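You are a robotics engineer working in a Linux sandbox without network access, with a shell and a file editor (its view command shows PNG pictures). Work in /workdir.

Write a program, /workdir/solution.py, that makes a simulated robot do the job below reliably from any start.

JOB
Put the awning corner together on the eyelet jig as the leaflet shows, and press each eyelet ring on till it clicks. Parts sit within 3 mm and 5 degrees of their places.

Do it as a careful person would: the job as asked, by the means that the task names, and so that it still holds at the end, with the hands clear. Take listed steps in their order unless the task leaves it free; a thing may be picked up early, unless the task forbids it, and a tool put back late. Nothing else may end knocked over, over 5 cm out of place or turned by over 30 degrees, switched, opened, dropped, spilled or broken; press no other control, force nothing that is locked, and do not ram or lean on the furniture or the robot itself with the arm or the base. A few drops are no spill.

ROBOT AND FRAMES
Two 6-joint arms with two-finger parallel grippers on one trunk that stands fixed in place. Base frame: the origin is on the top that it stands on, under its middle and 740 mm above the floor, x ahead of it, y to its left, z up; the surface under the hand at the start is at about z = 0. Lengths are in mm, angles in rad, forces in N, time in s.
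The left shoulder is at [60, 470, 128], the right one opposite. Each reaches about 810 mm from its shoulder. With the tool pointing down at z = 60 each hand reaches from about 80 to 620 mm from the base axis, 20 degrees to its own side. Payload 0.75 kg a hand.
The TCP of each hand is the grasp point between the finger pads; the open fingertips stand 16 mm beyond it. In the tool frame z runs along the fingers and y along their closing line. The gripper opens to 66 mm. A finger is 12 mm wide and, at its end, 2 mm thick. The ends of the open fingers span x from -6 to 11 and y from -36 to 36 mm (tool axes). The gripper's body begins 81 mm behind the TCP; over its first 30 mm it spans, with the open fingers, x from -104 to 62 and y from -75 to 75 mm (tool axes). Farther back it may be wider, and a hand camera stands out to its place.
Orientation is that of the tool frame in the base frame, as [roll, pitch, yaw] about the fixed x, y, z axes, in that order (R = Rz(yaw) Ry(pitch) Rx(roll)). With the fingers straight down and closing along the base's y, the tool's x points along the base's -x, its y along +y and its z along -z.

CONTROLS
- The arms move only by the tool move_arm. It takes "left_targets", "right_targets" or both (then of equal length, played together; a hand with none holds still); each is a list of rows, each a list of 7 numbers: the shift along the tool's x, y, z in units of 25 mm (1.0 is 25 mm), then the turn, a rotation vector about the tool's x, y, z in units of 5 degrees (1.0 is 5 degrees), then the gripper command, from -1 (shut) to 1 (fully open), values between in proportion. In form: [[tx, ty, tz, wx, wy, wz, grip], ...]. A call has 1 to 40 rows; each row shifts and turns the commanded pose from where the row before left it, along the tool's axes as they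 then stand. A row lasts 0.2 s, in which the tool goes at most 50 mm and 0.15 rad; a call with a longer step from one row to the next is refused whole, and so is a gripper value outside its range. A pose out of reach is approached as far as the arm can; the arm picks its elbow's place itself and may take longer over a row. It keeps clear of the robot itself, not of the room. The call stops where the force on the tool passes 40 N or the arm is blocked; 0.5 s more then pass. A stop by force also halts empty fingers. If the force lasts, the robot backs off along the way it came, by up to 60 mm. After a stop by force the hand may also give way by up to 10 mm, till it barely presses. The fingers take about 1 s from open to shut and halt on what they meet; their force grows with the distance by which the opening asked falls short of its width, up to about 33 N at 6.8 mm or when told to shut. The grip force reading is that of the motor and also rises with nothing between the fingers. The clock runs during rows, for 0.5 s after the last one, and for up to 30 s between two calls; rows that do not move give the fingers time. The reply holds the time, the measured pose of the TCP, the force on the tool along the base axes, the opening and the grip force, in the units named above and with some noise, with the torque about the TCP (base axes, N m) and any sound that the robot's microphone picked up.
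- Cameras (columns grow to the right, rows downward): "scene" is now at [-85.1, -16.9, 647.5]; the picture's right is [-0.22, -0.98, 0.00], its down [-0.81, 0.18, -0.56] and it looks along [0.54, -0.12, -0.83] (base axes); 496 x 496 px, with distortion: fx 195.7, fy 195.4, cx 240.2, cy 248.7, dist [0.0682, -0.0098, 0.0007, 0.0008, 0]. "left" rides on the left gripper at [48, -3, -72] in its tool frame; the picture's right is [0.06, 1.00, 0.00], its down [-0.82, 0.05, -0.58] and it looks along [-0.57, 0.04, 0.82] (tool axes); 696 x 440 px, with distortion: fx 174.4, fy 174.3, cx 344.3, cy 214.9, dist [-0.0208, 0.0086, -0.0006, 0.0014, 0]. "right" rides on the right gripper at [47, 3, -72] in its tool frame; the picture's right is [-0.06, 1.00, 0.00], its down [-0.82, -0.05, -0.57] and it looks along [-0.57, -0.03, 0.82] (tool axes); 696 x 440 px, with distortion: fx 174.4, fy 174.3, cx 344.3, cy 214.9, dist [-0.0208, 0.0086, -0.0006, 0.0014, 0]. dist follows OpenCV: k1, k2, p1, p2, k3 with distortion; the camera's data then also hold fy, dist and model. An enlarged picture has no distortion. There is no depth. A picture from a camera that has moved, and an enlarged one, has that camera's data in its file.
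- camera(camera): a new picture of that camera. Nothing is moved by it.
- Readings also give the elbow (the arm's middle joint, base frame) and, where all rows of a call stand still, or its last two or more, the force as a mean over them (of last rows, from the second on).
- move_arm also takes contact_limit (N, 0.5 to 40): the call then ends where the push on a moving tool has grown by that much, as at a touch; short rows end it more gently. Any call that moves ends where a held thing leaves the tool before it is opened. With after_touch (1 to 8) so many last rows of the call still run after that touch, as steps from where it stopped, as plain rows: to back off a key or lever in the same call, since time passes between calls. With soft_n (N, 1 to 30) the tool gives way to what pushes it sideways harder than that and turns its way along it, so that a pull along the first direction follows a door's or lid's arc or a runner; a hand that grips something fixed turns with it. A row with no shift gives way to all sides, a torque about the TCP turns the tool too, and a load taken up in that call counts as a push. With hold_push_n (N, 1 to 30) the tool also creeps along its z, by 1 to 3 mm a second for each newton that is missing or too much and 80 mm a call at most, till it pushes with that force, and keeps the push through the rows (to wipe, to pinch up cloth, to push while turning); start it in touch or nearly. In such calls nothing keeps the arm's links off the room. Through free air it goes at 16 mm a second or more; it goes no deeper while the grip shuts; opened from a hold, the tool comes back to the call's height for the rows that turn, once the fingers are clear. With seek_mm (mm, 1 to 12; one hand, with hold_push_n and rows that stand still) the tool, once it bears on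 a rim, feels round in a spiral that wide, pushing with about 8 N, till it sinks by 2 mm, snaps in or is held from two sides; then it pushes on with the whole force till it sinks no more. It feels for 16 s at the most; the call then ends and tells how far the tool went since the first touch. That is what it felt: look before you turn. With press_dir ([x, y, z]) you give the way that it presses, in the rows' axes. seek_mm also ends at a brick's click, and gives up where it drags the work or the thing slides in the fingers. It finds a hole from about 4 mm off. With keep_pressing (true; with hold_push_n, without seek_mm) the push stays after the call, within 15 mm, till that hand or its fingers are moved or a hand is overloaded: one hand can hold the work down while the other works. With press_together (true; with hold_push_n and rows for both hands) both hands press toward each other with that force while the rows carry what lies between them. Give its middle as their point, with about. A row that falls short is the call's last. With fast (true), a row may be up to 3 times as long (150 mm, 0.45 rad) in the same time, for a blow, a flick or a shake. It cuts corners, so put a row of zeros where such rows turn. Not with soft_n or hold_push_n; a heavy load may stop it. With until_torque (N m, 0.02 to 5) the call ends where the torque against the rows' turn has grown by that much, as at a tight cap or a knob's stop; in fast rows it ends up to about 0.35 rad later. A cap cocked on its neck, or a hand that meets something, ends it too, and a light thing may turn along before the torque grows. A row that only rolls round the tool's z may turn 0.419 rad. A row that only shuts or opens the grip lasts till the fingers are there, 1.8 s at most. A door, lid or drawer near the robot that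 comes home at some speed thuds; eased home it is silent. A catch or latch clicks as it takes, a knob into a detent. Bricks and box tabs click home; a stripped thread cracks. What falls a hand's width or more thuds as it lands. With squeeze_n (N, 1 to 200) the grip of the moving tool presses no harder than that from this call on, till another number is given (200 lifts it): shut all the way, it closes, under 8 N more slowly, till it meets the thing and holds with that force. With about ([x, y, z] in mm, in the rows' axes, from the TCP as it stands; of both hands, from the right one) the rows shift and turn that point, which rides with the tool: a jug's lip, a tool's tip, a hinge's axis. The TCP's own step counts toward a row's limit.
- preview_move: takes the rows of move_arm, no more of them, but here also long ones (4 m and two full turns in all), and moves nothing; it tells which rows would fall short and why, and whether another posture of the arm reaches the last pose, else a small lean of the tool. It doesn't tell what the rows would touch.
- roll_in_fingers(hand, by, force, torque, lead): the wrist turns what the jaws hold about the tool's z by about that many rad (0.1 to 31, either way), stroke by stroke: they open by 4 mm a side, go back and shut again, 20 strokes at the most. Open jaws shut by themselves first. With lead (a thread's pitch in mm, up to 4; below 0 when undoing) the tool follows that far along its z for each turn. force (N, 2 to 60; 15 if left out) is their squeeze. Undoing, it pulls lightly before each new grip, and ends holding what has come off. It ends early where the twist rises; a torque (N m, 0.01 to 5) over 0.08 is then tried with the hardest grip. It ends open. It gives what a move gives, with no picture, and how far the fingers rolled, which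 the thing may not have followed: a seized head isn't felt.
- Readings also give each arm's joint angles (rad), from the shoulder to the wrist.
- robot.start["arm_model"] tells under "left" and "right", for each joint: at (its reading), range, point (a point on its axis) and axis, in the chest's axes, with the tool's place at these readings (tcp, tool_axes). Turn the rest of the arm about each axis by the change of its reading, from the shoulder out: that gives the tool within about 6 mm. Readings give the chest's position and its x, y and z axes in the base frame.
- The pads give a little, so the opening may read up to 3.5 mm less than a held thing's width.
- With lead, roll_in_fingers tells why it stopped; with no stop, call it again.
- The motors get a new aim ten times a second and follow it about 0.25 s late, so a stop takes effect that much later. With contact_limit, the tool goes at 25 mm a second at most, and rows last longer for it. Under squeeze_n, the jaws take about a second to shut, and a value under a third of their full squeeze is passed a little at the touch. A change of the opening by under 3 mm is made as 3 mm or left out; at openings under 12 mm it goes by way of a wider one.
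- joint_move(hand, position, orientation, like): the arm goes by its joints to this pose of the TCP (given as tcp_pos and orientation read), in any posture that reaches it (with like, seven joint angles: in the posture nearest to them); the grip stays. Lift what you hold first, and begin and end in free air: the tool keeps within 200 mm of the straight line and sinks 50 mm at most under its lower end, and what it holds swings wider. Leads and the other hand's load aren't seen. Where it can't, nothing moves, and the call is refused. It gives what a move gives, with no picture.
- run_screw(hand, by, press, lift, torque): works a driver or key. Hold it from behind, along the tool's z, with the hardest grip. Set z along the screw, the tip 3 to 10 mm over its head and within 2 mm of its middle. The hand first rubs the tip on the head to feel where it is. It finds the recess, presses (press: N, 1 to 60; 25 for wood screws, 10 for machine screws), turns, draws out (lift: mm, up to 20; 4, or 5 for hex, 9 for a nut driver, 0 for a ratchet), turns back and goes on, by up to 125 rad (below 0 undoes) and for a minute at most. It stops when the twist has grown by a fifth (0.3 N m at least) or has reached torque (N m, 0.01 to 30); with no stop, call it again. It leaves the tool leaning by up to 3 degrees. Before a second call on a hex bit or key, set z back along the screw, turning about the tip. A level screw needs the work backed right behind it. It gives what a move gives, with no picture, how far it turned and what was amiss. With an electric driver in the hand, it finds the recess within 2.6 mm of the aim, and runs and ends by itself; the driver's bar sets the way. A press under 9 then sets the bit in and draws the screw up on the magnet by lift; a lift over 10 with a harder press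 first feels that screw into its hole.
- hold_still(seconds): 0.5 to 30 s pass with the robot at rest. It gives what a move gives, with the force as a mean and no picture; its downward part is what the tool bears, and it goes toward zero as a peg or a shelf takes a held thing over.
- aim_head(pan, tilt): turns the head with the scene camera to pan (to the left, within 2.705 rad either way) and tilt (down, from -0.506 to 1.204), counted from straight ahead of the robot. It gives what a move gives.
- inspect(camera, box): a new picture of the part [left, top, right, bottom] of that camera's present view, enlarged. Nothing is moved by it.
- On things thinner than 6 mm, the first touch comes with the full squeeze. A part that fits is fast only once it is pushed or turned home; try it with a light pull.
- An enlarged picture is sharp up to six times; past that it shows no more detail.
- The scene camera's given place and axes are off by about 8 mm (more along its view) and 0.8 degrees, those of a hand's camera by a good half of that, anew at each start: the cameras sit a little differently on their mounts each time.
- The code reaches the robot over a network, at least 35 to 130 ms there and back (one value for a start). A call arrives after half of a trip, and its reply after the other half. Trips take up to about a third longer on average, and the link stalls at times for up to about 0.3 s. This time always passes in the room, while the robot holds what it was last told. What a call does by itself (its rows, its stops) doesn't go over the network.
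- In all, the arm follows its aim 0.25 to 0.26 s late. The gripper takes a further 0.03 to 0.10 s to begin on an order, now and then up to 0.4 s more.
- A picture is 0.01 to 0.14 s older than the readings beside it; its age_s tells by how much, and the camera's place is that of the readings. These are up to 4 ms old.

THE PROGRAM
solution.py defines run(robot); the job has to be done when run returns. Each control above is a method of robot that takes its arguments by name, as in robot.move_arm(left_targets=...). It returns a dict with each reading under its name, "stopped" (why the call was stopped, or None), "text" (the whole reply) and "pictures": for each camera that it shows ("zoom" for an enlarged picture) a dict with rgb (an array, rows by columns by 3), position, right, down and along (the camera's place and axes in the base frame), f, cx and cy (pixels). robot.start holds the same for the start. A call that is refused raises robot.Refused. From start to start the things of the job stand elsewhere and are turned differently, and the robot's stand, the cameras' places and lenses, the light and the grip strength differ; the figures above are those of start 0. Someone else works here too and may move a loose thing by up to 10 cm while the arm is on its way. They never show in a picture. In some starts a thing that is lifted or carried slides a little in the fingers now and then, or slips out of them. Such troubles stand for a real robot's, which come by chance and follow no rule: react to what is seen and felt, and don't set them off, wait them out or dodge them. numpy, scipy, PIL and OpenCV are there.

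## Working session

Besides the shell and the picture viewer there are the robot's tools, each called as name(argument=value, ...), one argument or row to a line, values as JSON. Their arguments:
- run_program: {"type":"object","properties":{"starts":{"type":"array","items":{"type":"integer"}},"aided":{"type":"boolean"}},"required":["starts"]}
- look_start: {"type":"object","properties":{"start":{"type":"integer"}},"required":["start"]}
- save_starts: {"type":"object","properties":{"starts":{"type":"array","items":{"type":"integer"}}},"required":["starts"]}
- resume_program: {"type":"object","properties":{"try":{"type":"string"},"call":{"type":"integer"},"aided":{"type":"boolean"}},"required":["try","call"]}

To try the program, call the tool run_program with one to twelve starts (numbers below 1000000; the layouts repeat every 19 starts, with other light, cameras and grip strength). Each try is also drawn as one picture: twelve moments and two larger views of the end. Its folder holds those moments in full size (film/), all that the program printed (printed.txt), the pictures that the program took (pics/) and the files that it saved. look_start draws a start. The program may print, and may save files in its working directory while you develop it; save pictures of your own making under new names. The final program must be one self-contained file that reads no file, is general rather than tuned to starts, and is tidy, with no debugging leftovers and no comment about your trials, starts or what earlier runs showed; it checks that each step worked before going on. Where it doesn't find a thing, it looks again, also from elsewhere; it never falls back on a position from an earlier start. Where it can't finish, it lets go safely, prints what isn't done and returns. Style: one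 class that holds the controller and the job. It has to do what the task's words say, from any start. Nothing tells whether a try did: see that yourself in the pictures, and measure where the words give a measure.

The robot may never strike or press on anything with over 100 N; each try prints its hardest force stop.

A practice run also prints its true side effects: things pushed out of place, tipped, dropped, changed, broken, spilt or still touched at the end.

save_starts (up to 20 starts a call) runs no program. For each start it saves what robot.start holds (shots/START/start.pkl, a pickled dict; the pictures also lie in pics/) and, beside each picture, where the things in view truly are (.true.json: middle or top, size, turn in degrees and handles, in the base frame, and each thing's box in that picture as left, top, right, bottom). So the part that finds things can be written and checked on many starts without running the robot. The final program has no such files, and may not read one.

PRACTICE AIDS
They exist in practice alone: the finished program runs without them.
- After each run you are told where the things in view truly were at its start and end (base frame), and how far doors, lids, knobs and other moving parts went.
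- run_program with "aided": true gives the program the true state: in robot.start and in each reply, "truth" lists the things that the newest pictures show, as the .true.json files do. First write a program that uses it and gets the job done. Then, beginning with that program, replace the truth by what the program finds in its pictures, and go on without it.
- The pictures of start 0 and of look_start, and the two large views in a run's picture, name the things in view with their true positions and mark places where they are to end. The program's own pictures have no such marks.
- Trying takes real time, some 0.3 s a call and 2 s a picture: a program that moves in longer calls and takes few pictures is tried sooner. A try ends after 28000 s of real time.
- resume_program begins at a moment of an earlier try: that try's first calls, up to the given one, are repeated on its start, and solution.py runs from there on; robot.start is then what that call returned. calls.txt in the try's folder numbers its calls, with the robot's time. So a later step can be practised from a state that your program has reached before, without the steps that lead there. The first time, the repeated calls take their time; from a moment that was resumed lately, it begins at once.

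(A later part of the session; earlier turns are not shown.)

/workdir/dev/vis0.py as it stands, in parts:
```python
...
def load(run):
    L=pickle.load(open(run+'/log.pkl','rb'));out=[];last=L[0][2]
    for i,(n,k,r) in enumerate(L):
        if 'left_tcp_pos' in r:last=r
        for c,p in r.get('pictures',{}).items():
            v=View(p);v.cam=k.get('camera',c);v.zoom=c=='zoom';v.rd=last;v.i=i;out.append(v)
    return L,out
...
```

View /workdir/dev/a.png

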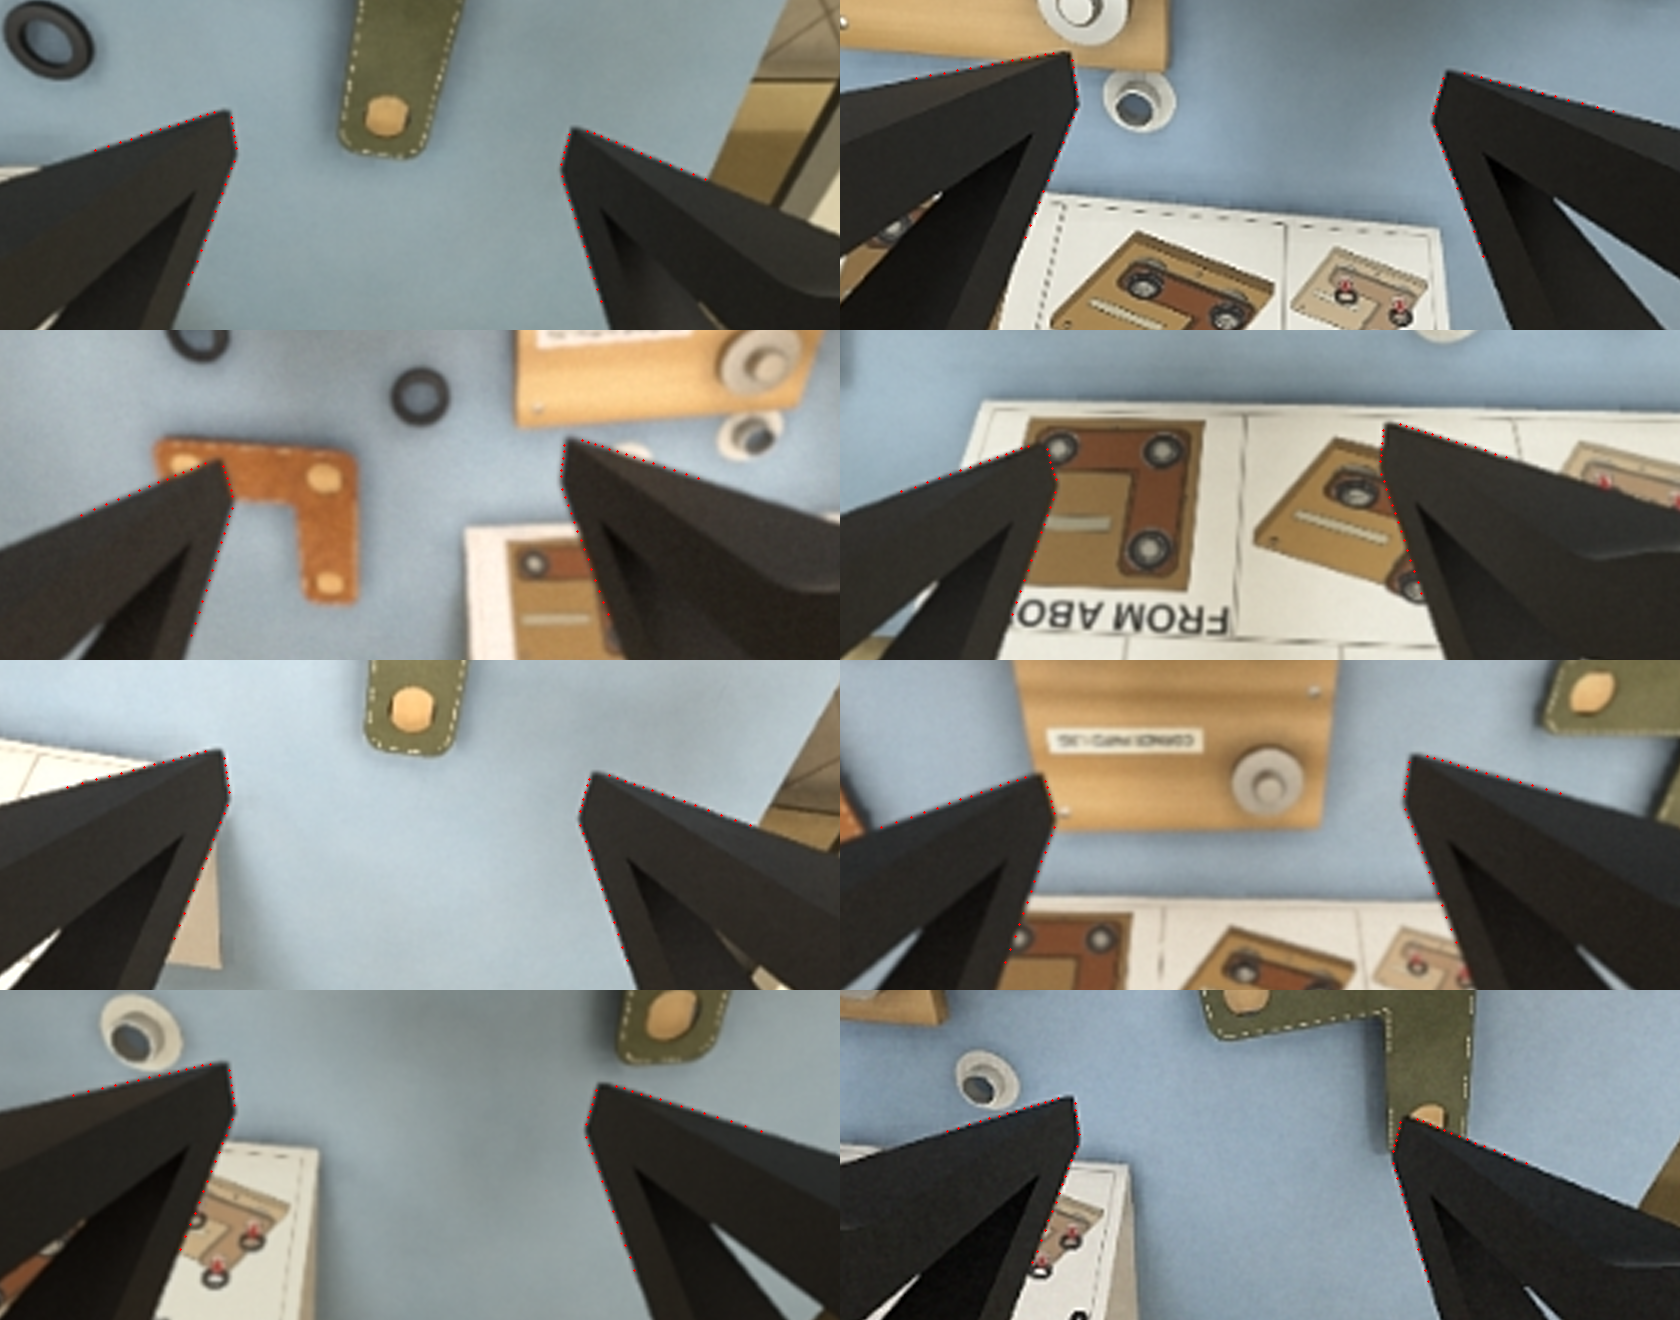

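```bash
cd /workdir; ls; ls dev runs; cat dev/kin.py dev/base.py dev/vis0.py
```

```text
dev
pics
runs
shots
solution.py
start0
dev:
a.png
an1.py
b.png
base.py
e1.py
e2.py
e3.py
e4.py
e5.py
kin.py
m.png
m1.py
m2.py
m3.py
m4.py
m5.py
m6.py
m7.py
m8.py
m9.py
mont.py
obs.pkl
p1.py
sheet.py
vis0.py

runs:
002_start1
003_start4
004_start4
005_start4
006_start4
007_start4
007_start9
008_start4
import numpy as np
from scipy.spatial.transform import Rotation as Rot
def rv(v): return Rot.from_rotvec(v).as_matrix()
def lg(R): return Rot.from_matrix(R).as_rotvec()
class Kin:
    def __init__(s,start,h):
        m=start['arm_model'][h]; i=[0,1,3,4,5,6]
        c=np.array(start['chest position'])
        s.q0=np.array(m['at'])[i]; s.pt=np.array(m['point'])[i]+c; s.ax=np.array(m['axis'])[i]
        s.ax/=np.linalg.norm(s.ax,axis=1)[:,None]
        s.rng=np.array(m['range'])[i]
        s.p0=np.array(m['tcp'])+c; s.R0=Rot.from_matrix(np.array(m['tool_axes']).T).as_matrix()
    def fk(s,q):
        R=np.eye(3);t=np.zeros(3);A=[];P=[]
        for a,p,d in zip(s.ax,s.pt,q-s.q0):
            A.append(R@a);P.append(R@p+t)
            r=rv(a*d); t=t+R@(p-r@p); R=R@r
        p=R@s.p0+t;A=np.array(A);P=np.array(P)
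        return p,R@s.R0,np.vstack([np.cross(A,p-P).T,A.T])
    def ik(s,p,R,q):
        q=np.array(q,float)
        for _ in range(30):
            a,b,J=s.fk(q); e=np.r_[p-a,lg(R@b.T)]
            d=np.linalg.solve(J,e); q+=d*min(1,0.3/np.abs(d).max()) if np.abs(d).max()>0 else 0
            if np.abs(d).max()<1e-7:break
        return q
import pickle, time
import numpy as np, cv2
from scipy.spatial.transform import Rotation as Rot
DOWN=np.diag([-1.,1.,-1.])
def rz(a): return Rot.from_rotvec([0,0,a]).as_matrix()
class B:
    def __init__(s,robot):
        s.r=robot; s.last=robot.start; s.log=[('start',{},robot.start)]
        s.cmd={h:s.pose(h) for h in('left','right')}; s.grip={'left':1.,'right':1.}
    def pose(s,h):
        return np.array(s.last[h+'_tcp_pos'],float),Rot.from_euler('xyz',s.last[h+'_orientation']).as_matrix()
    def call(s,name,**k):
        r=getattr(s.r,name)(**k)
        if 'left_tcp_pos' in r: s.last=r
        s.log.append((name,k,{a:(dict((c,dict(p)) for c,p in b.items()) if a=='pictures' else b) for a,b in r.items()}))
        return r
    def go(s,h,p=None,R=None,step=30,n=1,extra=0,**k):
        p0,R0=s.cmd[h]
        p=p0 if p is None else np.array(p,float); R=R0 if R is None else R
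        w=Rot.from_matrix(R0.T@R).as_rotvec()
        n=max(n,int(np.ceil(np.linalg.norm(p-p0)/step)),int(np.ceil(np.linalg.norm(w)/0.12)))
        rows=[];Rc=R0
        for i in range(n):
            rows.append([*(Rc.T@(p-p0)/n/25),*(w/n/np.radians(5)),s.grip[h]])
            Rc=Rc@Rot.from_rotvec(w/n).as_matrix()
        rows+=[[0]*6+[s.grip[h]]]*extra
        r=s.call('move_arm',**{h+'_targets':[[float(x) for x in q] for q in rows]},**k)
        s.cmd[h]=(p,R)
        q,Q=s.pose(h)
        print(f"{len(s.log)-1} {h} cmd {np.round(p,1)} err {np.round(q-p,1)} rot {np.round(np.degrees(Rot.from_matrix(Q@R.T).as_rotvec()),2)} F {r[h+'_contact_force']} gap {r[h+'_finger_gap']} {r[h+'_gripper_force']} t {r['time_s']} {r['stopped']} {list(r.get('pictures',{}))}")
        return r
    def save(s):
        pickle.dump(s.log,open('log.pkl','wb'))
import numpy as np, cv2, pickle
from scipy.spatial.transform import Rotation as Rot
def rv(v): return cv2.Rodrigues(np.asarray(v,float))[0]
def lg(R): return Rot.from_matrix(R).as_rotvec()
def se3(R=np.eye(3),p=(0,0,0)):
    T=np.eye(4);T[:3,:3]=R;T[:3,3]=p;return T
def ex(x): return se3(rv(x[3:6]),x[:3])
def ap(T,P): return np.asarray(P)@T[:3,:3].T+T[:3,3]
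inv=np.linalg.inv
class View:
    def __init__(s,p):
        s.rgb=p['rgb']; s.img=cv2.GaussianBlur(p['rgb'].astype(np.float32),(0,0),0.7)
        s.f=np.array([p['f'],p.get('fy',p['f'])]);s.c=np.array([p['cx'],p['cy']])
        s.d=np.array(p.get('dist',[0]*5),float)
        s.T=se3(Rot.from_matrix(np.c_[p['right'],p['down'],p['along']]).as_matrix(),p['position'])
    def px(s,P):
        z=np.maximum(P[...,2],1);x=P[...,0]/z;y=P[...,1]/z;r=x*x+y*y;k1,k2,p1,p2,_=s.d
        g=1+k1*r+k2*r*r
        return np.stack([x*g+2*p1*x*y+p2*(r+2*x*x),y*g+p1*(r+2*y*y)+2*p2*x*y],-1)*s.f+s.c
    def ray(s,uv):
        uv=np.asarray(uv,float);r=np.concatenate([(uv-s.c)/s.f,np.ones(uv.shape[:-1]+(1,))],-1)*10
        for _ in range(20): r[...,:2]+=8*(uv-s.px(r))/s.f
        return r/10
    def onplane(s,uv,z,T=None):
        T=s.T if T is None else T
        d=s.ray(uv)@T[:3,:3].T; return T[:3,3]+d*((z-T[2,3])/d[...,2])[...,None]
    def search(s,u,n,w,L):
        t=np.arange(-L-1,L+1.01,0.5);tan=n[:,::-1]*[1,-1]
        pr=0
        for o in(-1,0,1):
            q=(u+tan*o)[:,None]+n[:,None]*t[None,:,None];q=q.astype(np.float32)
            pr=pr+cv2.remap(s.img,q[...,0],q[...,1],cv2.INTER_LINEAR,borderMode=cv2.BORDER_REPLICATE)/3
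        d=(pr[:,2:]-pr[:,:-2])/(pr.mean(1,keepdims=True)+20);t=t[1:-1]
        g=np.where((np.abs(w).sum(1)==0)[:,None],np.linalg.norm(d,axis=2)/1.7,(d*w[:,None]).sum(2))
        m=g[:,1:-1];pk=(m>=g[:,:-2])&(m>g[:,2:])
        sc=np.where(pk,m*np.exp(-0.5*(t[1:-1]/L*1.3)**2),0);i=sc.argmax(1)+1;k=np.arange(len(u))
        a,b,c=g[k,i-1],g[k,i],g[k,i+1]
        off=t[i]+0.5*np.clip(0.5*(a-c)/np.minimum(a-2*b+c,-1e-9),-1,1)
        return off,np.where(sc.max(1)>0,b,0)
def circle(c,r,n=60,a0=0,a1=2*np.pi):
    a=a0+(a1-a0)*(np.arange(n)+.5)/n;e=np.c_[np.cos(a),np.sin(a),0*a];return np.array(c)+r*e,e
def line(a,b,n=20):
    a=np.array(a,float);b=np.array(b,float);d=(b-a)/np.linalg.norm(b-a)
    return a+(b-a)*((np.arange(n)+.5)/n)[:,None],np.tile([d[1],-d[0],0],(n,1))
def hidden(P,o,cyl):
    h=np.zeros(len(P),bool);d=o-P
    for (cx,cy,r,z0,z1) in cyl:
        t0=np.maximum((z0-P[:,2])/d[:,2],0);t1=(z1-P[:,2])/d[:,2]
        q=P[:,:2]-[cx,cy];t=np.clip(-(q*d[:,:2]).sum(1)/(d[:,:2]**2).sum(1),t0,t1)
        h|=(t1>1e-3)&(np.linalg.norm(q+t[:,None]*d[:,:2],axis=1)<r)
    return h
def fit(model,x,sig,Ls=(8,6,4,3,2,2),x0=None,dark=True,draw=None,gmin=0.02):
    """model(x) -> list of (view,T cam<-obj,P,N,W,vis)"""
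    x=np.array(x,float);x0=x.copy() if x0 is None else x0;sig=np.array(sig,float)
    for L in Ls:
        obs=[]
        for v,T,P,N,W,vis in model(x):
            Pc=ap(T,P);u=v.px(Pc);t=v.px(ap(T,P+0.1*np.cross([0,0,1],N)))-u;t/=np.linalg.norm(t,axis=1)[:,None]+1e-12
            n=t[:,::-1]*[1,-1];n*=np.sign(((v.px(ap(T,P+0.1*N))-u)*n).sum(1))[:,None]
            H,Wd=v.img.shape[:2]
            ok=vis.astype(bool)&(Pc[:,2]>10)&(u[:,0]>3)&(u[:,0]<Wd-4)&(u[:,1]>3)&(u[:,1]<H-4)
            off,g=v.search(np.clip(u,-50,2000),n,W,L)
            if dark:
                dk=cv2.dilate((v.rgb.max(2)<dark*1 if dark>1 else v.rgb.max(2)<50).astype(np.uint8),np.ones((7,7)))
                ok&=dk[np.clip(u[:,1],0,H-1).astype(int),np.clip(u[:,0],0,Wd-1).astype(int)]==0
            obs.append((ok&(g>gmin),u+n*off[:,None],n,g,ok))
        def res(x): return np.concatenate([((m[0].px(ap(m[1],m[2]))-o[1])*o[2]).sum(1)[o[0]] for m,o in zip(model(x),obs)])
        for it in range(3):
            r=res(x);J=np.array([(res(x+np.eye(len(x))[i]*1e-4)-r)/1e-4 for i in range(len(x))]).T
            w=1/(1+(r/(L*0.2))**2)/0.25
            A=J.T@(J*w[:,None])+np.diag(1/sig**2);x=x-np.linalg.solve(A,J.T@(w*r)+(x-x0)/sig**2)
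    r=res(x)
    if draw is not None:
        for (v,T,P,*_),o in zip(model(x),obs):
            im=draw.setdefault(id(v),cv2.resize(v.rgb[...,::-1],None,fx=2,fy=2,interpolation=cv2.INTER_CUBIC))
            u=v.px(ap(T,P));e=np.abs(((u-o[1])*o[2]).sum(1))
            for q,a,b,c in zip(u,o[0],o[4],e):
                if b: cv2.circle(im,tuple(np.round((q*2+.5)*16).astype(int).tolist()),16,(0,200,0) if a and c<.7 else (0,0,255),-1,cv2.LINE_AA,4)
    return x,np.median(np.abs(r)),np.mean(np.abs(r)<0.7),len(r),np.sqrt(np.diag(inv(A)))
def load(run):
    L=pickle.load(open(run+'/log.pkl','rb'));out=[];last=L[0][2]
    for i,(n,k,r) in enumerate(L):
        if 'left_tcp_pos' in r:last=r
        for c,p in r.get('pictures',{}).items():
            v=View(p);v.cam=k.get('camera',c);v.zoom=c=='zoom';v.rd=last;v.i=i;out.append(v)
    return L,out
def cat(parts):
    P=np.vstack([p[0][0] for p in parts]);N=np.vstack([p[0][1] for p in parts])
    return P,N,np.vstack([np.tile(p[1],(len(p[0][0]),1)) for p in parts]).astype(float)
def coarse(v,T,P,N,W,vis,span=24,step=3,zs=(-10,0,10),yaws=(-.06,-.03,0,.03,.06),dl=2.0):
    img=cv2.GaussianBlur(np.log(v.img+20),(0,0),1.0);H,Wd=img.shape[:2]
    k=vis&(np.abs(W).sum(1)>0);P,N,W=P[k],N[k],W[k]
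    g=np.arange(-span,span+.1,step);S=np.stack(np.meshgrid(g,g,zs),-1).reshape(-1,3);best=(-1e9,None)
    for a in yaws:
        Ta=T@se3(rv([0,0,a]));D=S@T[:3,:3].T
        def at(Q):
            u=v.px(ap(Ta,Q)[None]+D[:,None]).astype(np.float32)
            return cv2.remap(img,u[...,0],u[...,1],cv2.INTER_LINEAR,borderMode=cv2.BORDER_REPLICATE)
        sc=np.clip(((at(P+dl*N)-at(P-dl*N))*W).sum(2),-.2,.2).mean(1);i=sc.argmax()
        if sc[i]>best[0]:best=(sc[i],T@se3(rv([0,0,a]),S[i]))
    return best
```

```bash
cd /workdir; cat dev/m1.py dev/m3.py dev/m4.py dev/m9.py dev/e5.py dev/sheet.py
```

```text
import sys;sys.path.insert(0,'dev')
from vis0 import *;from sheet import sheet
np.set_printoptions(precision=2,suppress=True,linewidth=200)
L,V=load('runs/006_start4');Z=[v for v in V if v.zoom]
A=(0,0,0)
# barrel
vs=Z[4:6];T0=[inv(v.T)@se3(p=v.onplane(u,2)-[0,0,2]) for v,u in zip(vs,([324,204],[330,152]))]
def model(x):
    th,ro,rt,ri,H=x[:5];out=[]
    for k,v in enumerate(vs):
        T=T0[k]@ex(x[5+6*k:11+6*k]);o=inv(T)[:3,3]
        P,N,W=cat([(circle([0,0,th],22),A),(circle([0,0,0],22),A),(circle([0,0,th],ro),A),(circle([0,0,H],rt),A),(circle([0,0,H],ri),A),(circle([0,0,0],ri),A)])
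        f=((o-P)*N).sum(1)>10;g=np.repeat(np.arange(6),60)
        vis=np.select([g==0,g==1,g==2,g==5],[~hidden(P,o,[(0,0,ro+.5,th,H)]),f,f,hidden(P,o,[(0,0,ri-.5,H-.1,H)])],True)
        out.append((v,T,P,N,W,vis))
    return out
x=np.r_[2,13,12,11,17,np.zeros(12)]
x=fit(model,x,[1e-3]*5+[10,10,10,.1,.1,1e-4]*2,Ls=(15,10,8,5,4))[0]
d={};r=fit(model,x,[1]*5+[10,10,10,.1,.1,1e-4]*2,Ls=(5,4,3,3,2,2),draw=d,gmin=0.01);print('barrel',r)
# ring
vs=Z[2:4];T0=[inv(v.T)@se3(p=v.onplane(u,8)-[0,0,8]) for v,u in zip(vs,([408,147],[343,134]))]
def model(x):
    H,ri,h2,ri0,h3,rt=x[:6];out=[]
    for k,v in enumerate(vs):
        T=T0[k]@ex(x[6+6*k:12+6*k]);o=inv(T)[:3,3]
        P,N,W=cat([(circle([0,0,H],22),A),(circle([0,0,0],22),A),(circle([0,0,h2],rt),A),(circle([0,0,h3],ri0),A)])
        f=((o-P)*N).sum(1)>0;g=np.repeat(np.arange(4),60)
        vis=np.select([g==0,g==1,g==2,g==3],[~f,f,f,~f])
        out.append((v,T,P,N,W,vis))
    return out
x=np.r_[8,13,8,13,0,14,np.zeros(12)]
x=fit(model,x,[1e-3]*6+[10,10,10,.1,.1,1e-4]*2,Ls=(40,30,20,15,10,8,5,4),dark=0)[0]
r=fit(model,x,[1]*6+[10,10,10,.1,.1,1e-4]*2,Ls=(5,4,3,3,2,2),draw=d,gmin=0.01,dark=0);print('ring',r)
sheet([i[:680,380:1080] for i in d.values()],2,'dev/a.png')
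import sys,json;sys.path.insert(0,'dev')
from vis0 import *;from sheet import sheet
np.set_printoptions(precision=2,suppress=True,linewidth=200)
L,V=load('runs/006_start4')
A=(0,0,0);BL=(0,0,-1);RB=(-.7,0,.7)
names='pitch ra za rp zp zb x0 x1 y0 y1 lx0 lx1 ly0 ly1 rs'.split()
S0=np.array([110,22.55,28,8,39.2,16,-39.5,149.5,-149.5,39.5,77.4,92.8,-137.2,-40.8,10.1])
def jig(s,o):
    p,ra,za,rp,zp,zb,x0,x1,y0,y1,lx0,lx1,ly0,ly1,rs=s
    C=[(0,0),(p,0),(0,-p)];parts=[];vis=[]
    for c in C:
        parts+=[(circle([*c,za],ra,36),BL),(circle([*c,zp],rp,18),A),(circle([*c,za],rs,18),A)]
    def rect(x0,x1,y0,y1,z,W,n):
        q=[(x0,y0,z),(x1,y0,z),(x1,y1,z),(x0,y1,z)];return [(line(q[i],q[(i+1)%4],n[i%2]),W) for i in range(4)]
    parts+=rect(lx0,lx1,ly0,ly1,zb,BL,(5,24))+rect(x0,x1,y0,y1,zb,RB,(30,30))
    P,N,W=cat(parts);f=((o-P)*N).sum(1)>0
    vis=~hidden(P,o,[(*c,rs-.2,za,zp-3) for c in C]+[(*c,ra-.2,zb,za) for c in C]+[(*c,rp-.2,za,zp) for c in C])
    vis[-120:]&=~f[-120:]
    for k in range(3): vis[72*k+54:72*k+72]&=f[72*k+54:72*k+72]
    return P,N,W,vis
if __name__=='__main__':
    TJ=se3(p=(275,118,0));use=[];T0=[]
    for v in V:
        if v.i==0 or v.cam=='scene':continue
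        T=inv(v.T)@TJ
        if np.linalg.norm(inv(T)[:2,3]-[55,-55])>130 and not v.i in(23,24,26,27):continue
        if v.zoom: T=Tl
        else: sc,T=coarse(v,T,*jig(S0,inv(T)[:3,3]),span=45)
        def m(x):
            t=T@ex(x);return [(v,t,*jig(S0,inv(t)[:3,3]))]
        r=fit(m,np.zeros(6),[10,10,10,.1,.1,.1],Ls=(12,8,6,4,3));Tl=T@ex(r[0]);E=v.T@Tl
        print(v.i,v.cam,v.zoom,round(sc,3),r[1:4],E[:3,3],np.degrees(lg(E[:3,:3])))
        use.append(v);T0.append(Tl)
    def m(x):
        out=[]
        for k,v in enumerate(use):
            t=T0[k]@ex(x[15+6*k:21+6*k]);out.append((v,t,*jig(x[:15],inv(t)[:3,3])))
        return out
    d={};sg=np.ones(15)*2;sg[0]=1e-3;sg[5]=1e-3
    r=fit(m,np.r_[S0,np.zeros(6*len(use))],np.r_[sg,[10,10,10,.1,.1,.1]*len(use)],Ls=(4,3,2,2),draw=d)
    print(dict(zip(names,r[0][:15].round(2).tolist())),r[1:4])
    for k,v in enumerate(use):
        E=v.T@T0[k]@ex(r[0][15+6*k:21+6*k]);print(v.i,v.cam,E[:3,3],np.degrees(lg(E[:3,:3])))
    sheet([i[:600] for i in d.values()],2,'dev/a.png',900)
import sys,json;sys.path.insert(0,'dev')
from vis0 import *;from sheet import sheet
np.set_printoptions(precision=2,suppress=True,linewidth=200)
L,V=load('runs/006_start4')
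def fv(f):
    p=json.load(open(f+'.json'));p['rgb']=cv2.imread(f+'.png')[...,::-1].copy();return View(p)
A=(0,0,0)
def patch(s,o,size,Wo,Wh):
    p,rh,rc,mi,th=s;m=(size-p)/2;z=17
    q=[(-m,m),(-m,-p-m),(mi,-p-m),(mi,-mi),(p+m,-mi),(p+m,m)];parts=[]
    for i in range(6):
        a=np.array([*q[i],z]);b=np.array([*q[(i+1)%6],z]);d=(b-a)/np.linalg.norm(b-a)
        parts.append((line(a+d*14,b-d*14,(30,8,20,20,8,30)[i]),Wo))
    for c,a in(((-m+rc,m-rc),90),((-m+rc,-p-m+rc),180),((mi-rc,-p-m+rc),270),((p+m-rc,-mi+rc),270),((p+m-rc,m-rc),0)):
        parts.append((circle([*c,z],rc,4,np.radians(a+10),np.radians(a+80)),Wo))
    for c in((0,0),(p,0),(0,-p)):
        P,N=circle([*c,z],rh,30);parts.append(((P,-N),Wh))
    P,N,W=cat(parts);f=((o-P)*N).sum(1)>0
    P[f,2]-=th
    return P,N,W,np.ones(len(P),bool)
d={}
for size,c,yaw,Wo,Wh,ids,zf in((166,(430,387),7,(-.5,0,1),(1,0,0),(37,39,41,66),'007'),(162,(270,-298),-30,(-1,0,1),(0,.5,.5),(2,4,6),'008')):
    R=rv([0,0,np.radians(yaw)]);TJ=se3(R,np.r_[c,0]+R@[-55,55,0]);S0=np.array([110,15,12,(size-110)/2,3]);use=[];T0=[]
    for v in [v for v in V if v.i in ids]+[fv(f'runs/003_start4/pics/{zf}_zoom')]:
        T=inv(v.T)@TJ
        sc,T=coarse(v,T,*patch(S0,inv(T)[:3,3],size,Wo,Wh),span=36)
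        def m(x):
            t=T@ex(x);return [(v,t,*patch(S0,inv(t)[:3,3],size,Wo,Wh))]
        r=fit(m,np.zeros(6),[10,10,10,.1,.1,.1],Ls=(12,8,6,4,3),dark=0);Tl=T@ex(r[0]);E=v.T@Tl@inv(TJ)
        print(round(sc,3),r[1:4],ap(E,TJ[:3,3])-TJ[:3,3],np.degrees(lg(E[:3,:3])))
        if r[2]>.4:use.append(v);T0.append(Tl)
    def m(x):
        out=[]
        for k,v in enumerate(use):
            t=T0[k]@ex(x[5+6*k:11+6*k]);out.append((v,t,*patch(x[:5],inv(t)[:3,3],size,Wo,Wh)))
        return out
    r=fit(m,np.r_[S0,np.zeros(6*len(use))],np.r_[[2]*5,[10,10,10,.1,.1,.1]*len(use)],Ls=(4,3,3,2,2),draw=d,dark=0)
    print(r[0][:5],r[1:4])
sheet([i[:700,200:1100] for i in d.values()],3,'dev/a.png',640)
import sys,json;sys.path.insert(0,'dev')
from vis0 import *;from sheet import sheet
np.set_printoptions(precision=2,suppress=True,linewidth=200)
def tool(rd,h): return se3(Rot.from_euler('xyz',rd[h+'_orientation']).as_matrix(),rd[h+'_tcp_pos'])
def lines(s,gap):
    xa,xb,za,zb,xc,xd,yd,t=s;out=[]
    for sg in(-1,1):
        y=sg*gap/2
        out+=[((xa,y,za),(xb,y,zb),6,.15,.85),((xb,y,zb),(xc,y,-14),14,.06,1),((xa,y+sg*t,za),(xd,y+sg*yd,-14),14,.08,1)]
    P=np.vstack([np.array(a)+np.outer(np.linspace(u,w,n),np.subtract(b,a)) for a,b,n,u,w in out])
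    D=np.vstack([np.tile(np.subtract(b,a),(n,1)) for a,b,n,u,w in out]);return P,D
def meas(v,T,s,gap,L):
    P,D=lines(s,gap);u=v.px(ap(T,P));t=v.px(ap(T,P+.01*D))-u;t/=np.linalg.norm(t,axis=1)[:,None]
    n=t[:,::-1]*[1,-1]*np.repeat([1,1,-1,-1,-1,1],[6,14,14]*2)[:,None]
    off,g=v.search(u,n,np.ones((len(u),3))/3,L);H,W=v.img.shape[:2]
    return u+n*off[:,None],n,(g>.05)&(u[:,0]>2)&(u[:,0]<W-3)&(u[:,1]>2)&(u[:,1]<H-3)
from scipy.optimize import least_squares
L,V=load('runs/008_start4');Z=[v for v in V if v.zoom][:3]
T=inv(Z[0].T)@tool(Z[0].rd,'right')
for a,b in(((117,146),(579,122)),((132,205),(568,185))):
    r=least_squares(lambda x:np.r_[Z[0].px(ap(T,x-[0,33,0]))-a,Z[0].px(ap(T,x+[0,33,0]))-b],[0,0,16.]);print(r.x,r.fun)
S=np.array([5,-5,16,16,-12,14,9,1.5]);data=[]
for st in range(19):
    d=pickle.load(open(f'shots/{st}/start.pkl','rb'))
    for h in('left','right'):
        v=View(d['pictures'][h]);T=inv(v.T)@tool(d,h)
        dk=(v.rgb.max(2)<75);c=[]
        nl,lab=cv2.connectedComponents(cv2.morphologyEx(dk.astype(np.uint8),cv2.MORPH_OPEN,np.ones((2,2))))
        for l in(lab[330,100],lab[330,600]):
            yy,xx=np.nonzero(lab[:300]==l);m=(xx>230)&(xx<350) if not c else (xx>350)&(xx<470);k=np.argmin(np.where(m,yy,999));c.append((xx[k],yy[k]))
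        r=least_squares(lambda x:(v.px(ap(T,np.array([[5,-33.7,16],[5,33.7,16]])+x))-c).ravel(),[0,0,0.])
        if np.abs(r.x).max()<12 and r.cost<5:data.append([v,T,np.r_[r.x,0,0,0],d[h+'_finger_gap'],st,h])
print(len(data),np.mean([d[2] for d in data],0),np.std([d[2] for d in data],0))
for Lr in(8,6,4,3,2,2):
    M=[meas(d[0],d[1]@ex(d[2]),S,d[3],Lr) for d in data]
    def res(x):
        o=[]
        for k,(d,m) in enumerate(zip(data,M)):
            e=x[8+6*k:14+6*k];o+=[((d[0].px(ap(d[1]@ex(e),lines(x[:8],d[3])[0]))-m[0])*m[1]).sum(1)*m[2]/.3,e/[4,4,4,.008,.008,.008]]
        return np.concatenate(o+[(x[:8]-[5,-5,16,16,-12,14,9,1.5])/5,[(x[2]-x[3])*10]])
    x=np.r_[S,np.concatenate([d[2] for d in data])];n=len(res(x));sp=np.zeros((n,len(x)));sp[:,:8]=1
    for k in range(len(data)):sp[74*k:74*k+74,8+6*k:14+6*k]=1
    r=least_squares(res,x,jac_sparsity=sp,loss='cauchy',f_scale=Lr/2,x_scale='jac',max_nfev=25);S=r.x[:8]
    for k,d in enumerate(data):d[2]=r.x[8+6*k:14+6*k]
    print(S,np.median(np.abs(r.fun))*.3)
print(np.mean([d[2] for d in data],0),np.std([d[2] for d in data],0),np.degrees(np.std([d[2][3:] for d in data],0)))
for d in data:
    if d[4]==4:print(d[5],d[2])
ims=[]
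for d in data[:8]:
    im=cv2.resize(d[0].rgb[...,::-1],None,fx=3,fy=3,interpolation=cv2.INTER_CUBIC)
    for q in d[0].px(ap(d[1]@ex(d[2]),lines(S,d[3])[0])):cv2.circle(im,tuple(np.round(q*3+1).astype(int).tolist()),1,(0,0,255),-1)
    ims.append(im[450:780,630:1470])
sheet(ims,2,'dev/a.png')
def run(robot):
    b=B(robot)
    import io,contextlib
    with contextlib.redirect_stdout(io.StringIO()):
        def ry(a): return Rot.from_rotvec([0,np.radians(a),0]).as_matrix()
        b.go('right',[200,-150,160],DOWN,extra=2)
        b.call('aim_head',pan=-0.3,tilt=1.0)
        for g in (1,0,-0.9):
            b.grip['right']=g;b.go('right',extra=3)
            b.call('inspect',camera='right',box=[260,140,440,254])
        b.grip['right']=1
        b.go('left',[200,200,250],DOWN)
        b.go('left',[200,130,190],rz(-np.pi/2)@ry(-50)@DOWN,extra=2)
        for yaw in (0,90,-90):
            b.go('right',[200,-150,160],rz(np.radians(yaw))@DOWN,extra=2)
            b.call('inspect',camera='left',box=[200,60,500,250])
        b.go('right',[200,-150,160],DOWN,extra=2)
        b.call('inspect',camera='left',box=[290,130,410,206])
        b.call('camera',camera='scene')
    b.save()
import sys,cv2,numpy as np
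def sheet(ims,cols,out,w=None,labels=None):
    H=max(i.shape[0] for i in ims);W=max(i.shape[1] for i in ims)
    ims=[cv2.copyMakeBorder(i,0,H-i.shape[0],0,W-i.shape[1],0) for i in ims]
    if w: ims=[cv2.resize(i,(w,int(H*w/W)),interpolation=cv2.INTER_AREA) for i in ims]
    if labels:
        for i,l in zip(ims,labels): cv2.putText(i,str(l),(4,16),0,0.5,(0,0,255),1)
    while len(ims)%cols: ims.append(ims[0]*0)
    cv2.imwrite(out,np.vstack([np.hstack(ims[k:k+cols]) for k in range(0,len(ims),cols)]))
if __name__=='__main__':
    f=sys.argv[3:]; sheet([cv2.imread(x) for x in f],int(sys.argv[1]),'dev/a.png',int(sys.argv[2]),[x.split('/')[-1] for x in f])
```

View /workdir/start0/pics/000_scene.png

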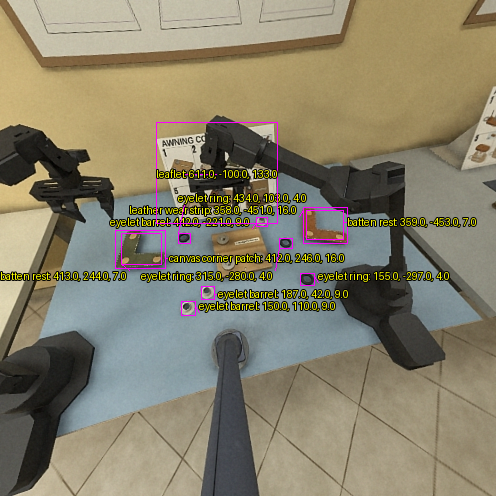

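```bash
cd /workdir; ls runs/003_start4/pics/*.png runs/006_start4/pics/*.png | tr '\n' ' '; cat shots/0/pics/*scene*.true.json | head -c 1800; python3 - <<'E'
import json,glob
for s in range(19):
    f=glob.glob(f'shots/{s}/pics/*scene*.true.json')[0]
    d=json.load(open(f))
    if s==0: print(type(d))
E
```

```text
runs/003_start4/pics/000_left.png runs/003_start4/pics/000_right.png runs/003_start4/pics/000_scene.png runs/003_start4/pics/001_zoom.png runs/003_start4/pics/002_zoom.png runs/003_start4/pics/003_zoom.png runs/003_start4/pics/004_zoom.png runs/003_start4/pics/005_zoom.png runs/003_start4/pics/006_zoom.png runs/003_start4/pics/007_zoom.png runs/003_start4/pics/008_zoom.png runs/003_start4/pics/009_zoom.png runs/003_start4/pics/010_zoom.png runs/006_start4/pics/000_left.png runs/006_start4/pics/000_right.png runs/006_start4/pics/000_scene.png runs/006_start4/pics/002_right.png runs/006_start4/pics/004_right.png runs/006_start4/pics/007_right.png runs/006_start4/pics/009_right.png runs/006_start4/pics/012_right.png runs/006_start4/pics/014_right.png runs/006_start4/pics/016_right.png runs/006_start4/pics/019_right.png runs/006_start4/pics/021_right.png runs/006_start4/pics/024_right.png runs/006_start4/pics/026_right.png runs/006_start4/pics/027_zoom.png runs/006_start4/pics/030_right.png runs/006_start4/pics/031_zoom.png runs/006_start4/pics/034_right.png runs/006_start4/pics/035_zoom.png runs/006_start4/pics/038_right.png runs/006_start4/pics/039_zoom.png runs/006_start4/pics/044_left.png runs/006_start4/pics/046_left.png runs/006_start4/pics/048_left.png runs/006_start4/pics/051_left.png runs/006_start4/pics/053_left.png runs/006_start4/pics/055_left.png runs/006_start4/pics/058_left.png runs/006_start4/pics/060_left.png runs/006_start4/pics/063_left.png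 runs/006_start4/pics/066_left.png runs/006_start4/pics/069_left.png runs/006_start4/pics/070_zoom.png runs/006_start4/pics/073_left.png runs/006_start4/pics/074_zoom.png runs/006_start4/pics/079_left.png runs/006_start4/pics/080_zoom.png {"time_s": 0.0, "things": [{"name": "canvas corner patch", "centre": [412.0, 246.0, 16.0], "size": [166.0, 166.0, 3.0], "yaw": -100.0, "tilt": 0, "foot_top_z": [14.0, 17.0], "box": [115, 230, 165, 268]}, {"name": "leather wear strip", "centre": [358.0, -451.0, 16.0], "size": [162.0, 162.0, 3.0], "yaw": -113.0, "tilt": 0, "foot_top_z": [14.0, 17.0], "box": [303, 207, 347, 243]}, {"name": "eyelet barrel", "centre": [187.0, 42.0, 9.0], "size": [44.0, 44.0, 17.0], "yaw": -84.0, "tilt": 0, "foot_top_z": [0.0, 17.0], "box": [201, 286, 214, 299]}, {"name": "eyelet barrel", "centre": [442.0, -221.0, 9.0], "size": [44.0, 44.0, 17.0], "yaw": -40.0, "tilt": 0, "foot_top_z": [0.0, 17.0], "box": [256, 217, 267, 226]}, {"name": "eyelet barrel", "centre": [150.0, 110.0, 9.0], "size": [44.0, 44.0, 17.0], "yaw": 86.0, "tilt": 0, "foot_top_z": [0.0, 17.0], "box": [181, 301, 195, 315]}, {"name": "eyelet ring", "centre": [315.0, -280.0, 4.0], "size": [44.0, 44.0, 8.0], "yaw": 66.0, "tilt": 0, "foot_top_z": [0.0, 9.0], "box": [279, 238, 292, 248]}, {"name": "eyelet ring", "centre": [434.0, 103.0, 4.0], "size": [44.0, 44.0, 8.0], "yaw": -65.0, "tilt": 0, "foot_top_z": [0.0, 9.0], "box": [178, 233, 190, 243]}, {"name": "eyelet ring", "centre": [155.0, -297.0, 4.0], "size": [44.0, 44.0, 8.0], "yaw": 30.0, "tilt": 0, "foot_top_z": [0.0, 9.0], "box": [300, 273, 314, 285]}, {"name": "batten rest", "centre": [413.0, 244.0, 7.0], "size": [137.0, 137.0, 14.0], "yaw": -100.0, "tilt": 0, "foot_top_z": [0.0, 14.0], "box": [121, 233, 161, 264]}, {"name": "leaflet", "centre":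 [611.0, -100.0, 133.0], "size": [420.0, 193.0, 265.0], "yaw": -90.0, "tilt": 0, "foot_top_z": [0.0, 265.0], "box": [156, 122, 277, 223]}, {"name": "batten rest", "centre": [359.0, -453.0, 7.0], "size": [137.0, 137.0, 14.0], "yaw": -<class 'dict'>
```

```bash
cd /workdir; python3 dev/sheet.py 3 600 $(ls runs/006_start4/pics/*.png | sed -n '4,15p')
```

```text
(no output)
```

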